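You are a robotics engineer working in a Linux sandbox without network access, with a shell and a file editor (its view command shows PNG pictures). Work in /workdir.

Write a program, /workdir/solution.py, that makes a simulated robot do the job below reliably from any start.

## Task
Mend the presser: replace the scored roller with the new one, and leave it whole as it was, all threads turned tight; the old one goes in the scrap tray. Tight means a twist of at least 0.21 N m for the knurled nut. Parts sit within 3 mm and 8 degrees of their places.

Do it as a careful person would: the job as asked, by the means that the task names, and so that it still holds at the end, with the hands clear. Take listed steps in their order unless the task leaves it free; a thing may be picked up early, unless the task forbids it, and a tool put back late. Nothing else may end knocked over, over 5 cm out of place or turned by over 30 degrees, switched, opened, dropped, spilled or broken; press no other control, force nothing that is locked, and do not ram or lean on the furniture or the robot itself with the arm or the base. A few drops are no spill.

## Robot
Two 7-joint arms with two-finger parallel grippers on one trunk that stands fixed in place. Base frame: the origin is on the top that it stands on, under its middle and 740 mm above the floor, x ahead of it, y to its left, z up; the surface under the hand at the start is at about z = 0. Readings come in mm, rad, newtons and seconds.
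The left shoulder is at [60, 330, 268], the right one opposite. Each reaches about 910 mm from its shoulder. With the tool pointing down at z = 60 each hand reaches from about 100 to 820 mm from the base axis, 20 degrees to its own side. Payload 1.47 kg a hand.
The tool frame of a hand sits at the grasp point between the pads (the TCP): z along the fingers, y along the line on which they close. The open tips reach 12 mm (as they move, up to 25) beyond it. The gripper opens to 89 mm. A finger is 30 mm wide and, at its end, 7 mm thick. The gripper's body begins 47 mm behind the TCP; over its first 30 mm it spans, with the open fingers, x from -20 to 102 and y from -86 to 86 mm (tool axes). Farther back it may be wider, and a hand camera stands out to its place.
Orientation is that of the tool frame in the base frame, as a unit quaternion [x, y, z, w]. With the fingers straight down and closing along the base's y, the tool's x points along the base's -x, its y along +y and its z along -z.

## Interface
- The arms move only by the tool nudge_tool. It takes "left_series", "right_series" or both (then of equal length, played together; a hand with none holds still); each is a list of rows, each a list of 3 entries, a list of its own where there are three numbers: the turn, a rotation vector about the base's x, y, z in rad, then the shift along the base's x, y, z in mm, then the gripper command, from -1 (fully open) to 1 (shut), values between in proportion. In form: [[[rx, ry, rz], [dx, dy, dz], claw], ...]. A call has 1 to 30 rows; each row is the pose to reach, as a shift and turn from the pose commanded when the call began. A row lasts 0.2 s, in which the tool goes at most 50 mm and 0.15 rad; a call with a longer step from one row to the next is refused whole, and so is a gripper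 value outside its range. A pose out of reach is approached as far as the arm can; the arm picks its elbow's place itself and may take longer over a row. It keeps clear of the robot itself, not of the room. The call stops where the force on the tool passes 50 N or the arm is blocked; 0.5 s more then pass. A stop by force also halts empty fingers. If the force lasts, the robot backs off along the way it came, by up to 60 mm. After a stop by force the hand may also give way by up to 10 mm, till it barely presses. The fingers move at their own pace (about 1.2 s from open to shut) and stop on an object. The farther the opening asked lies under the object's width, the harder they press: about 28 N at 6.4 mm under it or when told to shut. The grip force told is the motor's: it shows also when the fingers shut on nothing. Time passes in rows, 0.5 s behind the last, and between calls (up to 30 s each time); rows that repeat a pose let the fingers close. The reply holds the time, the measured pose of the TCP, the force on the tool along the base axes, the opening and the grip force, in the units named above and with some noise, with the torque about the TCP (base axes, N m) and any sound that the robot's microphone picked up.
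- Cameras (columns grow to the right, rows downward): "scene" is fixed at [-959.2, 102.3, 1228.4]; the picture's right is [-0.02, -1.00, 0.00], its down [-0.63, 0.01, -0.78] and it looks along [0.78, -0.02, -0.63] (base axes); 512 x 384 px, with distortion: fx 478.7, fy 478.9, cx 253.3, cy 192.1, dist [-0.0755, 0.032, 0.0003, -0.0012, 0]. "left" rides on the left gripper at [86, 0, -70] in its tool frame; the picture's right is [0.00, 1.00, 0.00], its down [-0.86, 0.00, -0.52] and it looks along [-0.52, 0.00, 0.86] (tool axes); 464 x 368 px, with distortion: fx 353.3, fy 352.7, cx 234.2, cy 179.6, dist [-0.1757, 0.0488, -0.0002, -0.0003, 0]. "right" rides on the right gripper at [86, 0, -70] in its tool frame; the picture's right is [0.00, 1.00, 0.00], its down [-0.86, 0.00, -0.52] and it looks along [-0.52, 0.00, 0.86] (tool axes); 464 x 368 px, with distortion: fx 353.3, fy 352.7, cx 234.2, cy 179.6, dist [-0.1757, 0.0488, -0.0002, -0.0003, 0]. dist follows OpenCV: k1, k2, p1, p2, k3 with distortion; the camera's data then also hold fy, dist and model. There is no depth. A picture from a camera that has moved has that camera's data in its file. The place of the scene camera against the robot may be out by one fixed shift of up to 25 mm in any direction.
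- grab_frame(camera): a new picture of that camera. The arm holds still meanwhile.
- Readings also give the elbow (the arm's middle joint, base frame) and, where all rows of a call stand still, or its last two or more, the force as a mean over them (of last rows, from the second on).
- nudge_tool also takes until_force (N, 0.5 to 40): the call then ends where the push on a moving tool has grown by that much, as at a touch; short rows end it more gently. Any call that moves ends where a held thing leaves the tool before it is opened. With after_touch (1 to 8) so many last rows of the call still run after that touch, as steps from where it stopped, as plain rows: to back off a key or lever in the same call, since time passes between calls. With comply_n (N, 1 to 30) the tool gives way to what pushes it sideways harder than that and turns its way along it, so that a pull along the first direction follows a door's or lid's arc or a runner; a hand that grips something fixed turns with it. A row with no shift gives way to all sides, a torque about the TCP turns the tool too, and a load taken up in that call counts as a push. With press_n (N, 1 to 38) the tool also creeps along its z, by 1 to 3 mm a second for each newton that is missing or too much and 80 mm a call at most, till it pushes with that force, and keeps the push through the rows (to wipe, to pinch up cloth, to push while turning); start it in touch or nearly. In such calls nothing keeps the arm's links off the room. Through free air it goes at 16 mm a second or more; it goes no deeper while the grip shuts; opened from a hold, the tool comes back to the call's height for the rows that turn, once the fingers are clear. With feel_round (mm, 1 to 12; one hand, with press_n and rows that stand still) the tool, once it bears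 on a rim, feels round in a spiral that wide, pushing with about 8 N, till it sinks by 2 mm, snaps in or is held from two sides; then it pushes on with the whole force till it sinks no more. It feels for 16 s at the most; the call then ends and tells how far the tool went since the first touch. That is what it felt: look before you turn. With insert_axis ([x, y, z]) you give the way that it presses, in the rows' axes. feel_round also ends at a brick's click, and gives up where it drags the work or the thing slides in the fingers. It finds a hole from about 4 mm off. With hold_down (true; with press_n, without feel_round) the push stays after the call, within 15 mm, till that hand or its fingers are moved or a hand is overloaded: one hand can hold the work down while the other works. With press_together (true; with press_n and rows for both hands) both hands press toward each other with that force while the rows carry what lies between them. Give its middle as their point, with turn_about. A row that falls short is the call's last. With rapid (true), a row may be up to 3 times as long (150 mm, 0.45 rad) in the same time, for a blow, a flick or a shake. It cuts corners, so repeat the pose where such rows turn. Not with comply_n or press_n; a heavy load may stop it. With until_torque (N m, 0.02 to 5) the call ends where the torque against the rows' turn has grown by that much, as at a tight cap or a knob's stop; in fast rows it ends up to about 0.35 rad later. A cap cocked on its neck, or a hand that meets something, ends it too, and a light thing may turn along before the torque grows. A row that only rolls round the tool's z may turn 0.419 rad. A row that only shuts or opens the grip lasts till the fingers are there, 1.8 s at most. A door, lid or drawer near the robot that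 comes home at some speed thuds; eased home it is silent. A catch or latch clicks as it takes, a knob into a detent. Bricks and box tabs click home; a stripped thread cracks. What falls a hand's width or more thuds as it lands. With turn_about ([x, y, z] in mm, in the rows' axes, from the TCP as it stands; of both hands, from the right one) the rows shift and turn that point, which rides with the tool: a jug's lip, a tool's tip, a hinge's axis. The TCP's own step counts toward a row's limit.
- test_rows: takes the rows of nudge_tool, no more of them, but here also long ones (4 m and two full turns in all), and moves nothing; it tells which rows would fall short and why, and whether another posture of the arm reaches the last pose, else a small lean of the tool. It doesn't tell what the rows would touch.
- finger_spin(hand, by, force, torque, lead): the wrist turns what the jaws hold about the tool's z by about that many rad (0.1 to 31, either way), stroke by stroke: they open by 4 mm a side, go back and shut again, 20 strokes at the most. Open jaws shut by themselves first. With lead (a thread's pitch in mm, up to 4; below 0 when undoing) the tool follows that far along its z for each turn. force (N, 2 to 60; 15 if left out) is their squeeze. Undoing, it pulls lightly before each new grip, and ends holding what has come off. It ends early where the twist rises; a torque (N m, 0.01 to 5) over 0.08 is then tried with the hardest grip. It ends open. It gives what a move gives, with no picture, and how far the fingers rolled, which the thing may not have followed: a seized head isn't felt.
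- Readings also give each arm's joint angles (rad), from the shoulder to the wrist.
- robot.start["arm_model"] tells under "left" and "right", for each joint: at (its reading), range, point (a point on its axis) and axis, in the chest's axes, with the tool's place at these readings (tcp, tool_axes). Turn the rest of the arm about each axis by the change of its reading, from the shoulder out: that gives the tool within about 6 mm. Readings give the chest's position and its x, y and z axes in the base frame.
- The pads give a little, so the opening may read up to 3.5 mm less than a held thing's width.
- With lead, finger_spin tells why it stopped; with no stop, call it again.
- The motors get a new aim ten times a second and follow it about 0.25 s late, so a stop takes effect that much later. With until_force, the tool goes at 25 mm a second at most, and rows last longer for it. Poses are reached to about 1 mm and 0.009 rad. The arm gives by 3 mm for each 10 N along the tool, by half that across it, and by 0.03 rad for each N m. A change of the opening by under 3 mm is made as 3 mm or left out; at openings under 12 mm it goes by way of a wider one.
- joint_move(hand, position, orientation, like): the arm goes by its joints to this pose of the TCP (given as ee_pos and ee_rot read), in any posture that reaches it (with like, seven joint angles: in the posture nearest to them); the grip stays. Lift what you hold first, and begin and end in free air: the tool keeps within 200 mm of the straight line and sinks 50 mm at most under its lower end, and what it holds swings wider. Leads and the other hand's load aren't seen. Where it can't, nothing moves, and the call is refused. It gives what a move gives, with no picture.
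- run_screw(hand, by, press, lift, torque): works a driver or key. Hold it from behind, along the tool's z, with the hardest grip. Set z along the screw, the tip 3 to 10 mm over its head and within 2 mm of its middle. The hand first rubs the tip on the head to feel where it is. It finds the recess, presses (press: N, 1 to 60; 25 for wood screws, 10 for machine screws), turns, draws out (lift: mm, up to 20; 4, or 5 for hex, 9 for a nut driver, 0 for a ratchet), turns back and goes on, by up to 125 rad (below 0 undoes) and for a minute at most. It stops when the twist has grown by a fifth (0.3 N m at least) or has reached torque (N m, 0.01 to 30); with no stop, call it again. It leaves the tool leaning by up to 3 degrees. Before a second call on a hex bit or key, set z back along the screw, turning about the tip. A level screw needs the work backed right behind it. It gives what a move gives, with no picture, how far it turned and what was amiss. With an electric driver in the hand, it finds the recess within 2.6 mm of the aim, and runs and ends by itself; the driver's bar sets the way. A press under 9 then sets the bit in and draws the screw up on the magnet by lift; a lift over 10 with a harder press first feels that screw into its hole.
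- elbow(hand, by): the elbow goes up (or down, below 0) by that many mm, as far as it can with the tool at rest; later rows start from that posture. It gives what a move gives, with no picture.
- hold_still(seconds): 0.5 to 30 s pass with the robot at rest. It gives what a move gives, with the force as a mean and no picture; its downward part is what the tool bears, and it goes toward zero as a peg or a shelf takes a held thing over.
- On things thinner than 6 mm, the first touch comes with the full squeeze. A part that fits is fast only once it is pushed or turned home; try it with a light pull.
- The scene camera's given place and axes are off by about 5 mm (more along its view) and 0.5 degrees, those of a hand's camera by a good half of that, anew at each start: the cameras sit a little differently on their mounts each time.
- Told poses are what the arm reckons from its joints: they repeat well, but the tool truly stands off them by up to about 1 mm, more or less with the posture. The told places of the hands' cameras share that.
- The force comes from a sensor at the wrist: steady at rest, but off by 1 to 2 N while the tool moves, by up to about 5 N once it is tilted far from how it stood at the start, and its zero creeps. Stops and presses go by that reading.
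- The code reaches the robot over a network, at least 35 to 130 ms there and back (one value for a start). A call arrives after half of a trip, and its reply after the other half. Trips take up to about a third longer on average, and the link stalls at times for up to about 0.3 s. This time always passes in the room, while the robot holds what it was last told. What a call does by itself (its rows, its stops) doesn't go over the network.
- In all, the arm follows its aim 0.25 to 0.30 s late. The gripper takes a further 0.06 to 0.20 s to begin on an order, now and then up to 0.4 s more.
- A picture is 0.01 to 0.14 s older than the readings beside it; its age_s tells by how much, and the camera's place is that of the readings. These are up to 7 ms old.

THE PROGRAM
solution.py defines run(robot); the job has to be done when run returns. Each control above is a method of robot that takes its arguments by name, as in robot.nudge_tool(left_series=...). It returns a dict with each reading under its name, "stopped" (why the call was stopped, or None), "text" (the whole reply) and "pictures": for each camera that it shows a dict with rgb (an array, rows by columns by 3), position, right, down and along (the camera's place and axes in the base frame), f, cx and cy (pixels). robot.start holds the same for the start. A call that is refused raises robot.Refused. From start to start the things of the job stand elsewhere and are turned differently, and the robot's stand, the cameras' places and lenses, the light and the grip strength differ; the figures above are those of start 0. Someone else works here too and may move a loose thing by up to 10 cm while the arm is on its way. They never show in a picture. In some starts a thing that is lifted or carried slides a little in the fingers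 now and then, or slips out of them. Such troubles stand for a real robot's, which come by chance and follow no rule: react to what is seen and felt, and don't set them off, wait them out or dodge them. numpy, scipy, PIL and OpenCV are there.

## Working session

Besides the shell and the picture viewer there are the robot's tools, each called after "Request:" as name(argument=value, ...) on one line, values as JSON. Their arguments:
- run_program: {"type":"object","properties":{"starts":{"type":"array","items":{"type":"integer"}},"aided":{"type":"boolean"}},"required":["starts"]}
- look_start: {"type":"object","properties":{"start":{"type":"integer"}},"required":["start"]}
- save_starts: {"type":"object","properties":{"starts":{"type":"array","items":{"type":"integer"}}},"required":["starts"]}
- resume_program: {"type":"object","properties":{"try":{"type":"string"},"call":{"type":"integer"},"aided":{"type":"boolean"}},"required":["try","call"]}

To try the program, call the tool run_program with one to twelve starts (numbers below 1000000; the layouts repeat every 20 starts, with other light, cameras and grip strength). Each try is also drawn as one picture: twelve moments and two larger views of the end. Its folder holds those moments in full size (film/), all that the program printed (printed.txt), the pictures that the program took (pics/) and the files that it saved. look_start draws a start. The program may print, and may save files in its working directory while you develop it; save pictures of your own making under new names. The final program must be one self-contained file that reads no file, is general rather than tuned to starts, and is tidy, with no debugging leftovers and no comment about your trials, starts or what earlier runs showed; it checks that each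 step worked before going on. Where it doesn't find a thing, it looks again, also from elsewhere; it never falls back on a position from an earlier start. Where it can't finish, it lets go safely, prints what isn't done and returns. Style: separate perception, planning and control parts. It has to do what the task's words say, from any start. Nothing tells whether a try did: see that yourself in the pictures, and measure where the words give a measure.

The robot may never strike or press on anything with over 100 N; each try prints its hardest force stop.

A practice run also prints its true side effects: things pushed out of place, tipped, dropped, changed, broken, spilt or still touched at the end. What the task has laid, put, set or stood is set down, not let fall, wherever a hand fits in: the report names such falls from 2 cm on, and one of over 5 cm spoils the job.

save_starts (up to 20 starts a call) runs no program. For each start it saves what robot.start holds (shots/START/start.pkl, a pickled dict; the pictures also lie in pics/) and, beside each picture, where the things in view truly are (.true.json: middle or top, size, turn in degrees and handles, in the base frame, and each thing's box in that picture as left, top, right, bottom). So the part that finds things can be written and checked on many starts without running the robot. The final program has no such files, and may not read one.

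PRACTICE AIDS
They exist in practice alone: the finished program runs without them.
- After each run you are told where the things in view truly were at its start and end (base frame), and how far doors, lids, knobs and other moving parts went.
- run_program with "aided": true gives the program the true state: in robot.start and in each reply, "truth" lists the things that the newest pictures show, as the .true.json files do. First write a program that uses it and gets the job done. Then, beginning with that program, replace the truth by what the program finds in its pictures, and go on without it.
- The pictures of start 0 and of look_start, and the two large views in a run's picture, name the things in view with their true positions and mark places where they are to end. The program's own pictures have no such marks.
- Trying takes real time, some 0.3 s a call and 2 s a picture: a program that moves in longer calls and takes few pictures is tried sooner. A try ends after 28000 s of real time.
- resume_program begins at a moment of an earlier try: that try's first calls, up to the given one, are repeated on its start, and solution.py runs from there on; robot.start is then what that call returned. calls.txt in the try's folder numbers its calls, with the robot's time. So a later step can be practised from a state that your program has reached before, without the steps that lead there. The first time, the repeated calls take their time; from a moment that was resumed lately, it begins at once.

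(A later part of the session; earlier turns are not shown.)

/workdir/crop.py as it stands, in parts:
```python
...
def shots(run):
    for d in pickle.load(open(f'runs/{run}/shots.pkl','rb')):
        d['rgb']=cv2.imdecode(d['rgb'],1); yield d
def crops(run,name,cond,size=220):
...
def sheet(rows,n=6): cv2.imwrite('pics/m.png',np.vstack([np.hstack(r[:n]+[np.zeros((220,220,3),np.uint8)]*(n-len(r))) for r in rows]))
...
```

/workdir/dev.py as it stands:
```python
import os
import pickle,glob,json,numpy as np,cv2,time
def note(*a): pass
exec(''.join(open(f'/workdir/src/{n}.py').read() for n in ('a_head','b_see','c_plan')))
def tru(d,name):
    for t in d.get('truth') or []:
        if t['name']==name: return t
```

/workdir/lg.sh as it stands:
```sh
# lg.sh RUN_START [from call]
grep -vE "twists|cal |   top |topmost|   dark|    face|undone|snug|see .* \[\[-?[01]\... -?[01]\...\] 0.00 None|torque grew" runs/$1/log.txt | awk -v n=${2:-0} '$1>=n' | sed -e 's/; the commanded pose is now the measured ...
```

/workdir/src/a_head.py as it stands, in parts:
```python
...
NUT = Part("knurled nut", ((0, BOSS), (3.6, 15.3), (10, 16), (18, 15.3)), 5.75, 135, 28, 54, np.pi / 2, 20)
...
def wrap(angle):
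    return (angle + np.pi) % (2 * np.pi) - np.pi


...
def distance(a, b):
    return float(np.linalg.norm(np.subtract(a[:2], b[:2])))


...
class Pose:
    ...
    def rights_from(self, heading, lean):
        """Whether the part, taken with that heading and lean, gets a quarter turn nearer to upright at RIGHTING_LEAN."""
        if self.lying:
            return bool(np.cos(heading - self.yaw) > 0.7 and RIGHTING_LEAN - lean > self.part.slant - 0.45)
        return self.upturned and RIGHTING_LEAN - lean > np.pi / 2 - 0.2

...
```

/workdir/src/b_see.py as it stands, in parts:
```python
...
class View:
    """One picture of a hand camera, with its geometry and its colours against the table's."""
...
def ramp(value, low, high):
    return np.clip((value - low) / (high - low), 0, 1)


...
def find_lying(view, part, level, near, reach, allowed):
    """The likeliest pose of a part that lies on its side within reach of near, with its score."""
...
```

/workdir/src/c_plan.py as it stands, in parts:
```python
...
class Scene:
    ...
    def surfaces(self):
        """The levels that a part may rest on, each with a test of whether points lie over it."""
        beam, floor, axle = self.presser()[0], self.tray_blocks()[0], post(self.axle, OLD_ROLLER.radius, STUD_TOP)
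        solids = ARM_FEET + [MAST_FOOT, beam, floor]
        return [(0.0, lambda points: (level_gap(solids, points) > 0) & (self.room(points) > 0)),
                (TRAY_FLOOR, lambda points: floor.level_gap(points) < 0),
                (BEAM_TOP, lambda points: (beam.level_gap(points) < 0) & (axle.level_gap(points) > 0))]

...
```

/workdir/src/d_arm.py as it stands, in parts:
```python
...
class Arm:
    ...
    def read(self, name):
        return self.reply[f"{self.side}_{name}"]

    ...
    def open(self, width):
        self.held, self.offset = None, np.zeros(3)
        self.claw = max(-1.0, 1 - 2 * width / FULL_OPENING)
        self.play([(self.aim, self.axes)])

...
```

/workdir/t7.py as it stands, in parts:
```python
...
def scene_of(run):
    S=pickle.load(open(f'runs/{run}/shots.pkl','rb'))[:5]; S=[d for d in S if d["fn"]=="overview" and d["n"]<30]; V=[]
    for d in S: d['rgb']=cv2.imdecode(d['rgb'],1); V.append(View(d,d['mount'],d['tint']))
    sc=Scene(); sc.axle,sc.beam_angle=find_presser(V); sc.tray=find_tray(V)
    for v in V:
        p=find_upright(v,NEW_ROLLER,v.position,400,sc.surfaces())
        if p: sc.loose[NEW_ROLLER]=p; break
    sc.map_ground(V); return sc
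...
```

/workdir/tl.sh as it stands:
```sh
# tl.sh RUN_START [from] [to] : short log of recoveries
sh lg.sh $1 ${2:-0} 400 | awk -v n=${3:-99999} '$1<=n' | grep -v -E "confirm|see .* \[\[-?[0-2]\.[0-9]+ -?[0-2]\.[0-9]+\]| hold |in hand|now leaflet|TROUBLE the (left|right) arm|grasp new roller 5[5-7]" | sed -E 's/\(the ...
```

Request:
run_program(starts=[60,67,72,73,66,62], aided=true)

```text
start 60: the program ran to its end; ended at 472 s after 299 calls; force stops 0; side effects: none; picture: runs/030_start60/film.png
truly, at the start (base frame, mm): roller middle [239.0, -132.0, 35.0], turned 88.0 degrees; retaining washer middle [259.0, 81.0, 131.0], turned -135.0 degrees; knurled nut middle [259.0, 81.0, 144.0], turned -135.0 degrees; scored roller middle [259.0, 81.0, 91.0], turned -135.0 degrees; scrap top [363.0, 221.0, 4.0], turned -151.0 degrees; scrap tray middle [363.0, 221.0, 20.0], turned -151.0 degrees
truly, at the end (base frame, mm): roller middle [239.0, -132.0, 35.0], turned 88.0 degrees; retaining washer middle [259.0, 81.0, 131.0], turned -135.0 degrees; knurled nut middle [167.0, 403.0, 15.0], turned 173.0 degrees; scored roller middle [259.0, 81.0, 91.0], turned -135.0 degrees; scrap top [363.0, 221.0, 4.0], turned -151.0 degrees
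round 0 tilt in hand [0]
round 1 tilt in hand [0]
Trouble: the knurled nut slipped from the hand.
Trouble: no hand gets to where the knurled nut is needed.
Trouble: no hand gets to where the knurled nut is needed.
Trouble: no hand gets to where the knurled nut is needed.
Trouble: no hand gets to where the knurled nut is needed.
Trouble: no hand gets to where the knurled nut is needed.
Trouble: no hand gets to where the knurled nut is needed.
round 2 FAILED

start 67: the program ran to its end; ended at 408 s after 255 calls; force stops 0; side effects: none; picture: runs/030_start67/film.png
truly, at the start (base frame, mm): roller middle [58.0, -144.0, 35.0], turned 129.0 degrees; retaining washer middle [188.0, 10.0, 131.0], turned -135.0 degrees; knurled nut middle [188.0, 10.0, 144.0], turned -135.0 degrees; scored roller middle [188.0, 10.0, 91.0], turned -135.0 degrees; scrap top [354.0, 105.0, 4.0], turned -95.0 degrees; scrap tray middle [354.0, 105.0, 20.0], turned -95.0 degrees; leaflet middle [642.0, 58.0, 133.0], turned -135.0 degrees
truly, at the end (base frame, mm): roller middle [58.0, -144.0, 35.0], turned 129.0 degrees; retaining washer middle [188.0, 10.0, 131.0], turned -135.0 degrees; knurled nut middle [30.0, -58.0, 9.0], turned -36.0 degrees; scored roller middle [188.0, 10.0, 91.0], turned -135.0 degrees; scrap top [354.0, 105.0, 4.0], turned -95.0 degrees
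round 0 tilt in hand [0]
Trouble: no hand gets to where the knurled nut is needed.
Trouble: no hand gets to where the knurled nut is needed.
Trouble: no hand gets to where the knurled nut is needed.
Trouble: no hand gets to where the knurled nut is needed.
Trouble: no hand gets to where the knurled nut is needed.
Trouble: no hand gets to where the knurled nut is needed.
round 1 FAILED

start 72: the program ran to its end; ended at 438 s after 280 calls; force stops 0; side effects: br nut is still touched; picture: runs/030_start72/film.png
truly, at the start (base frame, mm): roller middle [177.0, -65.0, 35.0], turned 35.0 degrees; retaining washer middle [176.0, 190.0, 131.0], turned -90.0 degrees; knurled nut middle [176.0, 190.0, 144.0], turned -90.0 degrees; scored roller middle [176.0, 190.0, 91.0], turned -90.0 degrees; leaflet middle [486.0, 501.0, 133.0], turned -89.0 degrees; scrap tray middle [256.0, 486.0, 20.0], turned -65.0 degrees
truly, at the end (base frame, mm): roller middle [177.0, -65.0, 35.0], turned 35.0 degrees; knurled nut middle [367.0, -19.0, 26.0], turned -130.0 degrees; scored roller middle [176.0, 190.0, 91.0], turned -90.0 degrees; spindle grease tin middle [543.0, -370.0, 33.0], turned -76.0 degrees
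round 0 tilt in hand [0]
no place
round 1 tilt in hand [0]
no place
round 2 tilt in hand [0]
Traceback (most recent call last):
  File "solution.py", line 1766, in run
    try: real_run(Spy(robot))
         ~~~~~~~~^^^^^^^^^^^^
  File "solution.py", line 1707, in run
    if not job.attempt(lambda: got.append(job.fetch(PART, job.workers))): print('round', k, 'FAILED'); break
           ~~~~~~~~~~~^^^^^^^^^^^^^^^^^^^^^^^^^^^^^^^^^^^^^^^^^^^^^^^^^^
  File "solution.py", line 1171, in attempt
    step()
    ~~~~^^
  File "solution.py", line 1707, in <lambda>
    if not job.attempt(lambda: got.append(job.fetch(PART, job.workers))): print('round', k, 'FAILED'); break
                                          ~~~~~~~~~^^^^^^^^^^^^^^^^^^^
  File "solution.py", line 1392, in fetch
    self.park(arm, takers[0])
    ~~~~~~~~~^^^^^^^^^^^^^^^^
  File "solution.py", line 1443, in park
    for lean in [arm.lean] + [RIGHTING_LEAN] * arm.load_rights:
                             ~~~~~~~~~~~~~~~~^~~~~~~~~~~~~~~~~
TypeError: can't multiply sequence by non-int of type 'numpy.bool'

start 73: the program ran to its end; ended at 502 s after 393 calls; force stops 0; side effects: br nut is still touched; picture: runs/030_start73/film.png
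truly, at the start (base frame, mm): roller middle [151.0, 34.0, 35.0], turned -78.0 degrees; retaining washer middle [330.0, 151.0, 131.0], turned -135.0 degrees; knurled nut middle [330.0, 151.0, 144.0], turned -135.0 degrees; scored roller middle [330.0, 151.0, 91.0], turned -135.0 degrees; scrap top [433.0, 312.0, 4.0], turned -102.0 degrees; scrap tray middle [433.0, 312.0, 20.0], turned -102.0 degrees
truly, at the end (base frame, mm): roller middle [151.0, 34.0, 35.0], turned -78.0 degrees; retaining washer middle [330.0, 151.0, 131.0], turned -135.0 degrees; knurled nut middle [58.0, -54.0, 24.0], turned 128.0 degrees; scored roller middle [330.0, 151.0, 91.0], turned -135.0 degrees; spindle grease tin middle [193.0, -504.0, 33.0], turned -121.0 degrees
round 0 tilt in hand [0]
no place
round 1 tilt in hand [0]
no place
round 2 tilt in hand [0]
Traceback (most recent call last):
  File "solution.py", line 1766, in run
    try: real_run(Spy(robot))
         ~~~~~~~~^^^^^^^^^^^^
  File "solution.py", line 1707, in run
    if not job.attempt(lambda: got.append(job.fetch(PART, job.workers))): print('round', k, 'FAILED'); break
           ~~~~~~~~~~~^^^^^^^^^^^^^^^^^^^^^^^^^^^^^^^^^^^^^^^^^^^^^^^^^^
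  File "solution.py", line 1171, in attempt
    step()
    ~~~~^^
  File "solution.py", line 1707, in <lambda>
    if not job.attempt(lambda: got.append(job.fetch(PART, job.workers))): print('round', k, 'FAILED'); break
                                          ~~~~~~~~~^^^^^^^^^^^^^^^^^^^
  File "solution.py", line 1392, in fetch
    self.park(arm, takers[0])
    ~~~~~~~~~^^^^^^^^^^^^^^^^
  File "solution.py", line 1443, in park
    for lean in [arm.lean] + [RIGHTING_LEAN] * arm.load_rights:
                             ~~~~~~~~~~~~~~~~^~~~~~~~~~~~~~~~~
TypeError: can't multiply sequence by non-int of type 'numpy.bool'

start 66: the program ran to its end; ended at 527 s after 376 calls; force stops 0; side effects: none; picture: runs/030_start66/film.png
truly, at the start (base frame, mm): roller middle [103.0, -132.0, 35.0], turned -146.0 degrees; retaining washer middle [188.0, 10.0, 131.0], turned -135.0 degrees; knurled nut middle [188.0, 10.0, 144.0], turned -135.0 degrees; scored roller middle [188.0, 10.0, 91.0], turned -135.0 degrees; scrap top [323.0, 117.0, 4.0], turned -166.0 degrees; leaflet middle [574.0, 40.0, 133.0], turned -135.0 degrees; scrap tray middle [323.0, 117.0, 20.0], turned -166.0 degrees
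truly, at the end (base frame, mm): roller middle [103.0, -132.0, 35.0], turned -146.0 degrees; retaining washer middle [188.0, 10.0, 131.0], turned -135.0 degrees; knurled nut middle [157.0, 130.0, 9.0], turned -110.0 degrees; scored roller middle [188.0, 10.0, 91.0], turned -135.0 degrees; scrap top [323.0, 117.0, 4.0], turned -166.0 degrees
round 0 tilt in hand [0]
no place
round 1 tilt in hand [0]
no place
round 2 tilt in hand [0]
no place
round 3 tilt in hand [0]
no place
round 4 tilt in hand [0]
all rounds done

start 62: the program ran to its end; ended at 881 s after 581 calls; force stops 0; side effects: none; picture: runs/030_start62/film.png
truly, at the start (base frame, mm): roller middle [147.0, -152.0, 35.0], turned 127.0 degrees; retaining washer middle [188.0, 10.0, 131.0], turned -135.0 degrees; knurled nut middle [188.0, 10.0, 144.0], turned -135.0 degrees; scored roller middle [188.0, 10.0, 91.0], turned -135.0 degrees; scrap top [214.0, 188.0, 4.0], turned -149.0 degrees; leaflet middle [555.0, 41.0, 133.0], turned -146.0 degrees; scrap tray middle [214.0, 188.0, 20.0], turned -149.0 degrees
truly, at the end (base frame, mm): roller middle [147.0, -152.0, 35.0], turned 127.0 degrees; retaining washer middle [188.0, 10.0, 131.0], turned -135.0 degrees; knurled nut middle [367.0, 219.0, 9.0], turned -79.0 degrees; scored roller middle [188.0, 10.0, 91.0], turned -135.0 degrees; scrap top [215.0, 189.0, 4.0], turned -149.0 degrees
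round 0 tilt in hand [0]
no place
round 1 tilt in hand [0]
round 2 tilt in hand [0]
no place
Trouble: the knurled nut slipped from the hand.
Trouble: the knurled nut slipped from the hand.
round 3 tilt in hand [0]
no place
round 4 tilt in hand [0]
all rounds done
```

```bash
cd /workdir && for s in 60 67 72 73; do echo == $s; sh tl.sh 030_start$s 160 | cut -c1-170 | grep -vE "in hand|no hand gets" | tail -22; done; echo == 62; sh tl.sh 030_start62 160 | cut -c1-170 | grep -vE "in hand|no hand gets" | tail -60;  grep -h boss runs/030*/log.txt; python t7.py 030_start60 030_start67 030_start72 030_start73
```

```text
== 60
168 285s STEP round 0
169 285s stance nut left -0.79 0.00 0.00 -36 0.00 [168 -9.33] 16
190 312s LAY [106 146] -1.62 1.30 91 -168
191 312s way nut [168 -9.72 44] [106 146] [67 91 115 115 106 114 121 129 137 145 154 154 154 119 104 83]
195 320s STEP round 1
202 337s     now nut [239 253 9.00] tilt 0
202 337s search nut 1.00 [[237 256] 0.00 None]
225 346s stance nut left 0.00 -0.30 0.00 7.52 23 [237 256] 16
230 357s see nut [[1.79 -3.10] 0.00 None False]
238 367s see nut None
241 371s   > elbow left None [left: row 1] [239 253 234] 54 
241 371s   elbow left [-0.30 -0.87 0.54 2.58 0.29 1.64 -0.41] [0.11 -0.74 0.23 2.60 0.12 1.58 -0.15] [-0.03 0.05 -0.20]
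245 377s stance nut right -2.09 0.00 0.00 -1.71 0.00 [239 252] 16
270 409s LAY [447 -104] -0.28 1.30 110 14
271 409s way nut [238 253 44] [447 -104] [67 90 91 91 91 101 120 126 126 126 119 119 109 109 108 99 105 105]
272 411s   ! width 32 -> 0.00 nut [300 200 91]
272 411s   > right row 5 (right hand): the held thing left the tool [] [300 200 91] 0.00 
272 411s TROUBLE the nut slipped from the hand
276 420s STEP round 2
281 426s     now nut [167 403 15] tilt 90
281 426s search nut 0.67 [[168 406] 0.00 -1.60]
285 431s closer nut 0.64 [[165 406] 0.00 -1.64]
== 67
161 279s park nut [218 129] 2.09 0.00 28 3.13
162 279s way nut [188 9.68 185] [218 129] [199 199 199 199 191 157 139]
166 288s down nut True 0.16
172 299s     now nut [219 130 9.00] tilt 0
172 299s STEP round 0
173 299s stance nut right -1.05 0.00 0.00 -34 0.00 [218 129] 16
195 325s LAY [89 145] 1.34 1.30 112 163
196 325s way nut [219 130 44] [89 145] [50 51 51 51 58 62 66 70 74 94 99 104 119 125 132 138 145 145 146 152 152 152 147 123]
201 337s   > elbow right None [right: row 1] [88 145 234] 88 
201 337s   elbow right [0.43 1.01 0.91 1.53 -2.56 -1.19 1.11] [0.85 0.79 0.21 1.60 -2.06 -1.46 0.78] [-0.21 -0.02 -0.20]
201 337s STEP round 1
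202 338s   > right None [right: row 1 (row 1: the arm would meet the other arm; short by 24.0 mm and 0.0 rad)] [88 145 235] 88 
208 344s     now nut [30 -58 9.00] tilt 0
208 344s search nut 0.47 [[28 -64] 0.00 1.46]
209 348s   > elbow right None [right: row 1] [152 116 420] 88 
209 348s   elbow right [0.71 0.62 0.76 0.87 -2.89 -1.65 1.80] [0.71 0.62 0.76 0.87 -2.89 -1.65 1.80] [0.04 -0.23 -0.01]
211 348s   > elbow right None [right: row 1] [152 116 420] 88 
211 348s   elbow right [0.71 0.62 0.76 0.87 -2.89 -1.65 1.80] [0.71 0.62 0.76 0.87 -2.89 -1.65 1.80] [0.04 -0.23 -0.01]
212 351s   > right None [right: row 11 (row 11: joint 5, 6 at its end ; short by 7.0 mm and 0.052 rad)] [117 -52 445] 88 
217 365s closer nut 1.00 [[30 -57] 0.00 None]
== 72
175 296s stance nut left 0.00 0.00 0.00 -39 0.00 [265 40] 16
180 300s     now nut [266 40 9.00] tilt 0
196 321s park nut [265 40] 0.00 0.00 9.24 1.27
197 321s way nut [266 40 44] [265 40] [69 94 120 120]
201 330s down nut True 0.00
204 334s STEP round 2
205 334s stance nut left 0.00 0.00 0.00 -39 0.00 [265 40] 16
210 338s     now nut [266 40 9.00] tilt 0
215 348s     now nut [260 -13 9.00] tilt 0
215 348s see nut [[-6.19 -52] 0.00 None False]
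218 352s stance nut left 1.05 0.00 0.00 -36 0.00 [259 -13] 16
239 378s LAY [338 41] 1.40 1.40 100 34
240 378s way nut [260 -13 44] [338 41] [69 95 121 121 121 121 121 120 86 86 84 94 104 114 114]
244 386s STEP round 3
249 392s     now nut [367 -19 9.00] tilt 180
249 392s search nut 1.00 [[366 -19] 0.00 None]
250 392s stance nut left 0.00 0.00 0.00 -38 0.00 [366 -19] 16
260 410s     boss 0.73 0.74 165 0.84
263 414s stance nut left 0.00 -0.30 0.00 -81 0.00 [366 -19] 16
268 423s     boss 0.71 0.77 200 -0.85
272 428s     boss 0.65 0.51 152 -0.73
276 433s     boss 0.71 0.38 125 -0.55
== 73
232 362s STEP round 2
233 362s stance nut left 0.52 0.00 0.00 -37 0.00 [239 30] 16
238 366s     now nut [239 31 9.00] tilt 0
254 386s LAY [306 -40] -1.13 1.30 127 -121
255 386s way nut [239 30 44] [306 -40] [69 95 120 121 121 121 121 121 121 120 119 119 113 129 140 140 140 140 140]
258 394s   > left None [heard: thud] [307 -41 127] 87 
259 396s STEP round 3
264 401s search nut 0.51 [[213 -474] 0.00 0.18]
268 407s closer nut 0.46 [[215 -471] 0.00 -2.85]
272 416s search nut 0.10 [[365 260] 4.00 3.11]
276 423s search nut 1.00 [[58 -56] 0.00 None]
295 430s stance nut left 0.52 -0.17 0.00 111 78 [58 -56] 3
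304 450s     boss 0.70 0.67 159 0.79
325 453s stance nut left 0.52 -0.30 0.00 68 0.00 [59 -57] 3
330 463s     boss 0.72 0.80 202 -0.85
334 468s     boss 0.65 0.57 153 -0.73
338 473s see nut None
376 476s stance nut left 0.52 -0.30 15 136 0.00 [59 -57] 3
381 488s     boss 0.73 0.69 203 -0.85
385 493s     boss 0.71 0.57 153 -0.73
389 497s     boss 0.55 0.36 127 -0.55
392 501s   grasp nut 31
== 62
277 460s   > right row 5 (right hand): the held thing left the tool [] [110 103 55] 0.00 
277 460s TROUBLE the nut slipped from the hand
281 469s STEP round 3
286 474s     now nut [116 130 15] tilt 90
286 474s search nut 0.60 [[117 131] 0.00 -2.71]
292 486s search nut 0.15 [[242 269] 4.00 1.95]
296 493s search nut 0.65 [[116 129] 0.00 0.36]
302 507s closer nut 0.62 [[117 132] 0.00 -2.69]
306 514s search nut 0.77 [[119 129] 0.00 0.35]
310 520s closer nut 0.63 [[118 132] 0.00 -2.72]
360 535s stance nut left 1.76 0.35 0.00 24 139 [118 132] 16
376 561s   grasp nut 32
378 562s park nut [398 189] -1.57 0.35 197 61
379 562s way nut [107 127 47] [398 189] [69 91 93 93 93 98 133 133 133 98 93 92 91 81 81 81 81 81 81 53 53]
383 574s down nut True -0.20
387 581s   > elbow left None [left: row 1] [398 189 235] 54 
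387 581s   elbow left [1.48 -0.77 -1.07 2.36 -0.34 1.18 -1.31] [0.56 -0.33 -0.34 2.36 0.26 1.16 -1.83] [-0.17 -0.48 0.30]
392 587s     now nut [395 182 15] tilt 90
392 587s search nut 0.54 [[397 182] 0.00 -2.29]
396 593s search nut 0.70 [[394 181] 0.00 -1.93]
400 600s closer nut 0.55 [[394 182] 0.00 -1.72]
404 607s search nut 0.73 [[395 181] 0.00 -2.00]
408 613s closer nut 0.56 [[395 179] 0.00 1.20]
414 626s search nut 0.77 [[396 182] 0.00 -1.96]
418 632s closer nut 0.63 [[396 181] 0.00 -1.98]
421 642s stance nut left 1.60 0.00 0.00 -27 0.00 [396 181] 16
434 661s     boss 0.69 0.46 131 -0.59
437 666s   grasp nut 31
439 667s park nut [398 159] 1.05 0.00 201 0.00
440 667s way nut [392 171 44] [398 159] [49 49 49 49 49 49]
444 674s down nut True 0.10
452 685s     now nut [407 165 15] tilt 90
452 685s search nut 0.53 [[409 163] 0.00 -2.89]
456 692s search nut 0.66 [[405 165] 0.00 -2.45]
460 698s closer nut 0.55 [[405 163] 0.00 0.55]
464 704s search nut 0.70 [[407 164] 0.00 -2.61]
468 711s closer nut 0.55 [[404 162] 0.00 0.56]
474 725s search nut 0.73 [[408 165] 0.00 -2.54]
477 732s stance nut left -2.08 -0.17 0.00 -66 0.00 [408 165] 16
486 750s     boss 0.17 0.76 172 0.64
490 755s     boss 0.12 0.40 142 0.77
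493 759s   grasp nut 32
494 761s   ! width 32 -> 0.00 nut [400 159 46]
494 761s   > left row 3 (left hand): the held thing left the tool [] [400 159 46] 0.00 
494 761s TROUBLE the nut slipped from the hand
503 777s     now nut [430 182 9.00] tilt 0
503 777s search nut 1.00 [[430 182] 0.00 None]
504 777s stance nut left 1.57 0.00 0.00 -34 0.00 [430 182] 16
514 796s     now nut [348 219 9.00] tilt 0
514 796s see nut [[-80 37] 0.00 None False]
517 800s stance nut left 0.79 0.00 0.00 -36 0.00 [348 219] 16
540 827s park nut [368 219] 0.52 0.00 20 0.00
541 827s way nut [348 219 44] [368 219] [49 49 49]
545 833s down nut True 0.10
548 838s STEP round 4
549 838s stance nut left 0.26 0.00 0.00 -38 0.00 [368 219] 16
554 843s     now nut [367 219 9.00] tilt 0
570 865s park nut [368 219] 0.52 0.00 19 0.00
571 865s way nut [368 219 44] [368 219] [50 50 50 50]
575 871s down nut True 0.00
434 661s     boss 0.69 0.46 131.09 -0.59
486 750s     boss 0.17 0.76 172.00 0.64
490 755s     boss 0.12 0.40 142.28 0.77
260 410s     boss 0.73 0.74 165.30 0.84
268 423s     boss 0.71 0.77 200.97 -0.85
272 428s     boss 0.65 0.51 152.71 -0.73
276 433s     boss 0.71 0.38 125.84 -0.55
304 450s     boss 0.70 0.67 159.09 0.79
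330 463s     boss 0.72 0.80 202.93 -0.85
334 468s     boss 0.65 0.57 153.86 -0.73
381 488s     boss 0.73 0.69 203.01 -0.85
385 493s     boss 0.71 0.57 153.26 -0.73
389 497s     boss 0.55 0.36 127.68 -0.55
```

View /workdir/pics/m.png

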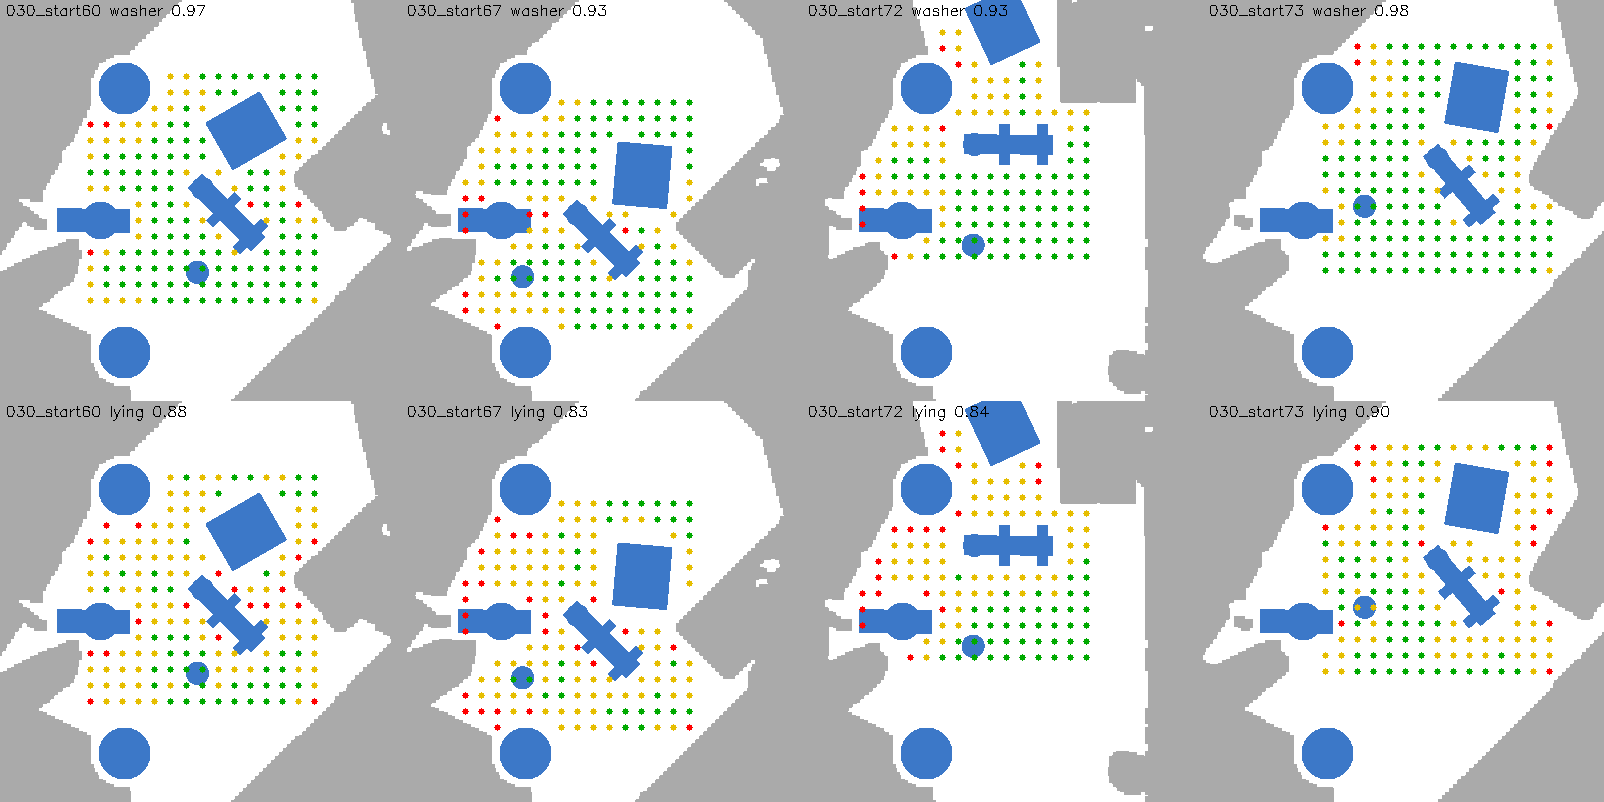

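```bash
cd /workdir && sed -i 's/        return self.upturned and RIGHTING_LEAN - lean > np.pi \/ 2 - 0.2/        return bool(self.upturned and RIGHTING_LEAN - lean > np.pi \/ 2 - 0.2)/' src/a_head.py && sed -n 215,232p runs/030_start67/calls.txt | tr '\n' ';'; echo; cat > t20.py <<'E'
exec(open('crop.py').read().split("if __name")[0]); exec(open('t7.py').read().split("if __name")[0].split('\n',2)[2])
import itertools
D=[]
for run in ('030_start60','030_start62','030_start73','029_start63','030_start67'):
    sc=scene_of(run); last=None
    for d in shots(run):
        last=([t for t in d.get('truth') or [] if t['name']=='knurled nut'] or [last])[0]
        if d['fn']=='overview' and d['n']>200: D.append((run,d['n'],View(d,d['mount'],d['tint']),sc,last))
for lo,hi in ((.05,.25),(.15,.45),(.25,.55),(.2,.8)):
    likeness=lambda view,part:(ramp(-view.blueness,lo,hi)*ramp(-view.redness,-0.6,-0.4)).astype(np.float32)
    T=[];Fa=[]
    for run,n,v,sc,t in D:
        pose,s=max((find_lying(v,NUT,l,v.position,400,a) for l,a in sc.surfaces()),key=lambda f:f[1])
        if pose is None: continue
        if distance(pose.spot,t['centre'])<25:
            if abs(t['tilt']-90)<20: T.append((round(s,2),round(distance(pose.spot,t['centre']),1),round(float(wrap(pose.yaw-np.radians(t['yaw']))),1)))
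        else: Fa.append(round(s,2))
    print(lo,hi,'true',T,'\n  false',sorted(Fa)[-6:])
sheet([crops('030_start62','knurled nut',lambda t:80<t['tilt']<100)[k:k+6] for k in (0,6,12,18)])
E
python t20.py
```

```text
215 364.2 s nudge_tool;216 365.3 s hold_still;217 365.4 s grab_frame;218 368.1 s test_rows;219 368.1 s test_rows;220 368.2 s test_rows;221 368.2 s test_rows;222 370.8 s hold_still;223 373.4 s hold_still;224 373.7 s test_rows;225 373.8 s test_rows;226 373.8 s test_rows;227 373.9 s test_rows;228 376.4 s hold_still;229 379.0 s hold_still;230 379.4 s test_rows;231 379.4 s test_rows;232 379.5 s test_rows;
0.05 0.25 true [(np.float64(0.67), 3.4, 1.7), (np.float64(0.64), 3.7, 1.6), (np.float64(0.6), 2.7, 1.6), (np.float64(0.65), 0.3, -1.6), (np.float64(0.62), 3.0, 1.6), (np.float64(0.77), 3.2, -1.6), (np.float64(0.63), 3.1, 1.6), (np.float64(0.54), 2.8, -1.9), (np.float64(0.7), 0.7, -1.5), (np.float64(0.55), 0.9, -1.3), (np.float64(0.73), 0.8, -1.6), (np.float64(0.56), 2.7, 1.6), (np.float64(0.77), 1.7, -1.6), (np.float64(0.63), 1.9, -1.6), (np.float64(0.53), 2.5, -1.9), (np.float64(0.66), 1.1, -1.4), (np.float64(0.55), 2.7, 1.6), (np.float64(0.7), 0.5, -1.6), (np.float64(0.55), 3.0, 1.6), (np.float64(0.73), 1.6, -1.5), (np.float64(0.64), 0.7, 1.6)] 
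  false [np.float64(0.46), np.float64(0.47), np.float64(0.5), np.float64(0.51), np.float64(0.51), np.float64(0.64)]
0.15 0.45 true [(np.float64(0.82), 3.6, 1.5), (np.float64(0.81), 3.9, 1.6), (np.float64(0.71), 1.1, -1.6), (np.float64(0.83), 0.5, -1.6), (np.float64(0.76), 1.6, -1.6), (np.float64(0.79), 3.5, -1.5), (np.float64(0.77), 1.7, -1.6), (np.float64(0.74), 0.7, -1.6), (np.float64(0.85), 0.7, -1.6), (np.float64(0.74), 1.1, -1.6), (np.float64(0.78), 0.4, -1.5), (np.float64(0.76), 0.9, -1.6), (np.float64(0.76), 1.8, -1.6), (np.float64(0.73), 1.9, -1.6), (np.float64(0.75), 0.7, -1.6), (np.float64(0.81), 1.1, -1.6), (np.float64(0.77), 0.7, -1.6), (np.float64(0.82), 0.4, -1.5), (np.float64(0.77), 0.7, -1.6), (np.float64(0.75), 1.7, -1.6), (np.float64(0.62), 0.4, 1.5)] 
  false [np.float64(0.22), np.float64(0.42), np.float64(0.49), np.float64(0.51), np.float64(0.58), np.float64(0.66)]
0.25 0.55 true [(np.float64(0.75), 3.3, 1.4), (np.float64(0.73), 3.7, 1.5), (np.float64(0.61), 1.0, -1.6), (np.float64(0.76), 0.6, -1.5), (np.float64(0.69), 1.6, -1.6), (np.float64(0.69), 3.9, -1.3), (np.float64(0.7), 1.6, -1.6), (np.float64(0.71), 0.6, -1.6), (np.float64(0.8), 3.4, 1.5), (np.float64(0.67), 1.0, -1.6), (np.float64(0.65), 0.6, -1.4), (np.float64(0.71), 1.1, -1.6), (np.float64(0.61), 2.3, -1.9), (np.float64(0.6), 1.8, -1.6), (np.float64(0.71), 0.5, -1.6), (np.float64(0.75), 1.3, -1.7), (np.float64(0.72), 0.6, -1.6), (np.float64(0.71), 0.6, -1.5), (np.float64(0.73), 0.6, -1.6), (np.float64(0.58), 1.2, -1.7), (np.float64(0.45), 0.9, 1.4)] 
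  false [np.float64(0.1), np.float64(0.39), np.float64(0.47), np.float64(0.51), np.float64(0.57), np.float64(0.74)]
0.2 0.8 true [(np.float64(0.6), 3.3, 1.4), (np.float64(0.58), 3.6, 1.5), (np.float64(0.44), 1.1, -1.6), (np.float64(0.61), 0.6, -1.5), (np.float64(0.52), 1.6, -1.6), (np.float64(0.55), 4.0, -1.3), (np.float64(0.52), 1.6, -1.6), (np.float64(0.52), 0.8, -1.6), (np.float64(0.65), 3.6, 1.5), (np.float64(0.49), 1.0, -1.6), (np.float64(0.49), 0.7, -1.4), (np.float64(0.52), 1.1, -1.6), (np.float64(0.46), 1.8, -1.8), (np.float64(0.43), 2.2, -1.6), (np.float64(0.52), 0.6, -1.6), (np.float64(0.58), 1.4, -1.7), (np.float64(0.52), 0.7, -1.6), (np.float64(0.53), 0.5, -1.5), (np.float64(0.54), 0.7, -1.6), (np.float64(0.39), 1.6, -1.7), (np.float64(0.31), 0.2, 1.5)] 
  false [np.float64(0.08), np.float64(0.32), np.float64(0.37), np.float64(0.45), np.float64(0.46), np.float64(0.7)]
```

View /workdir/pics/m.png

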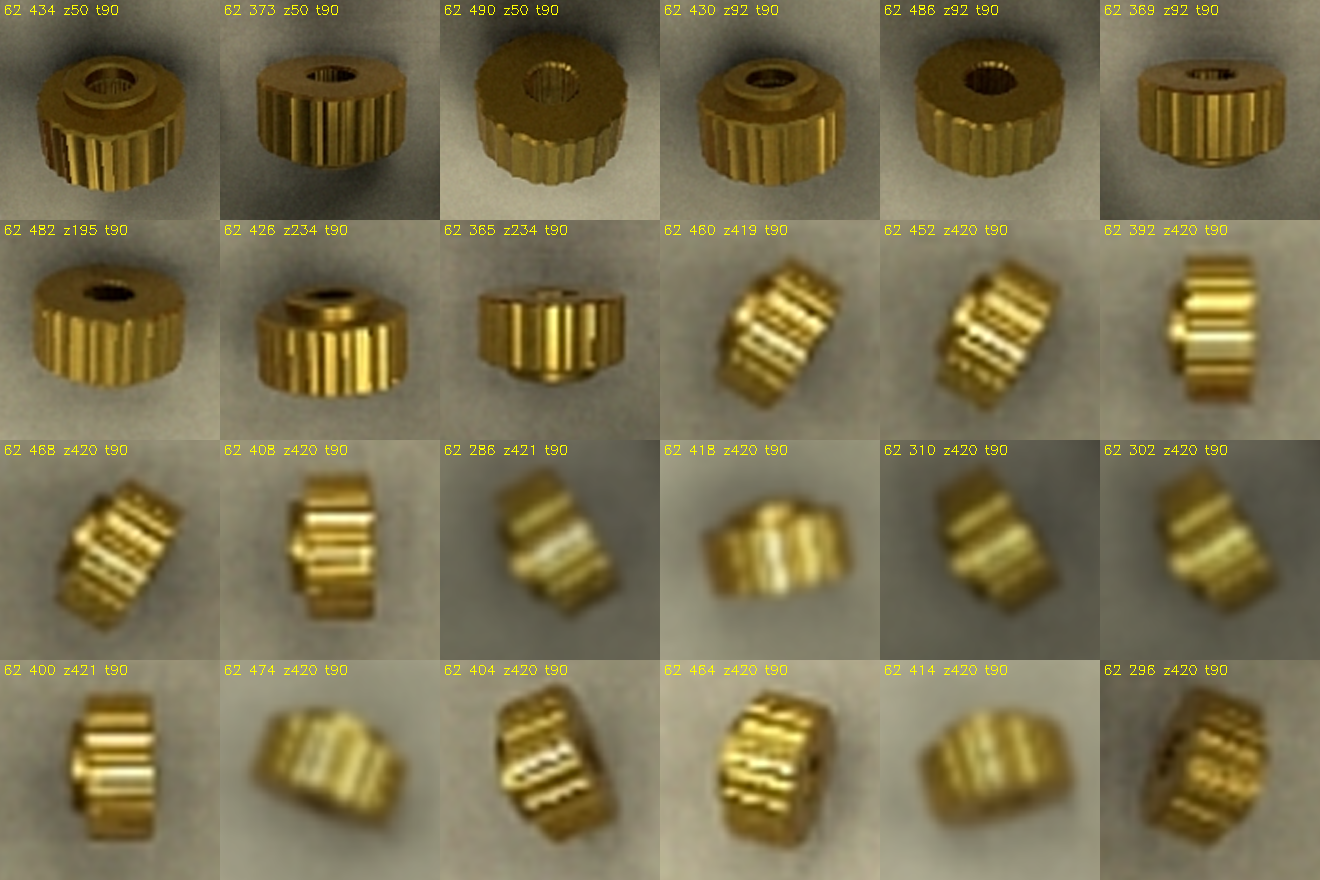

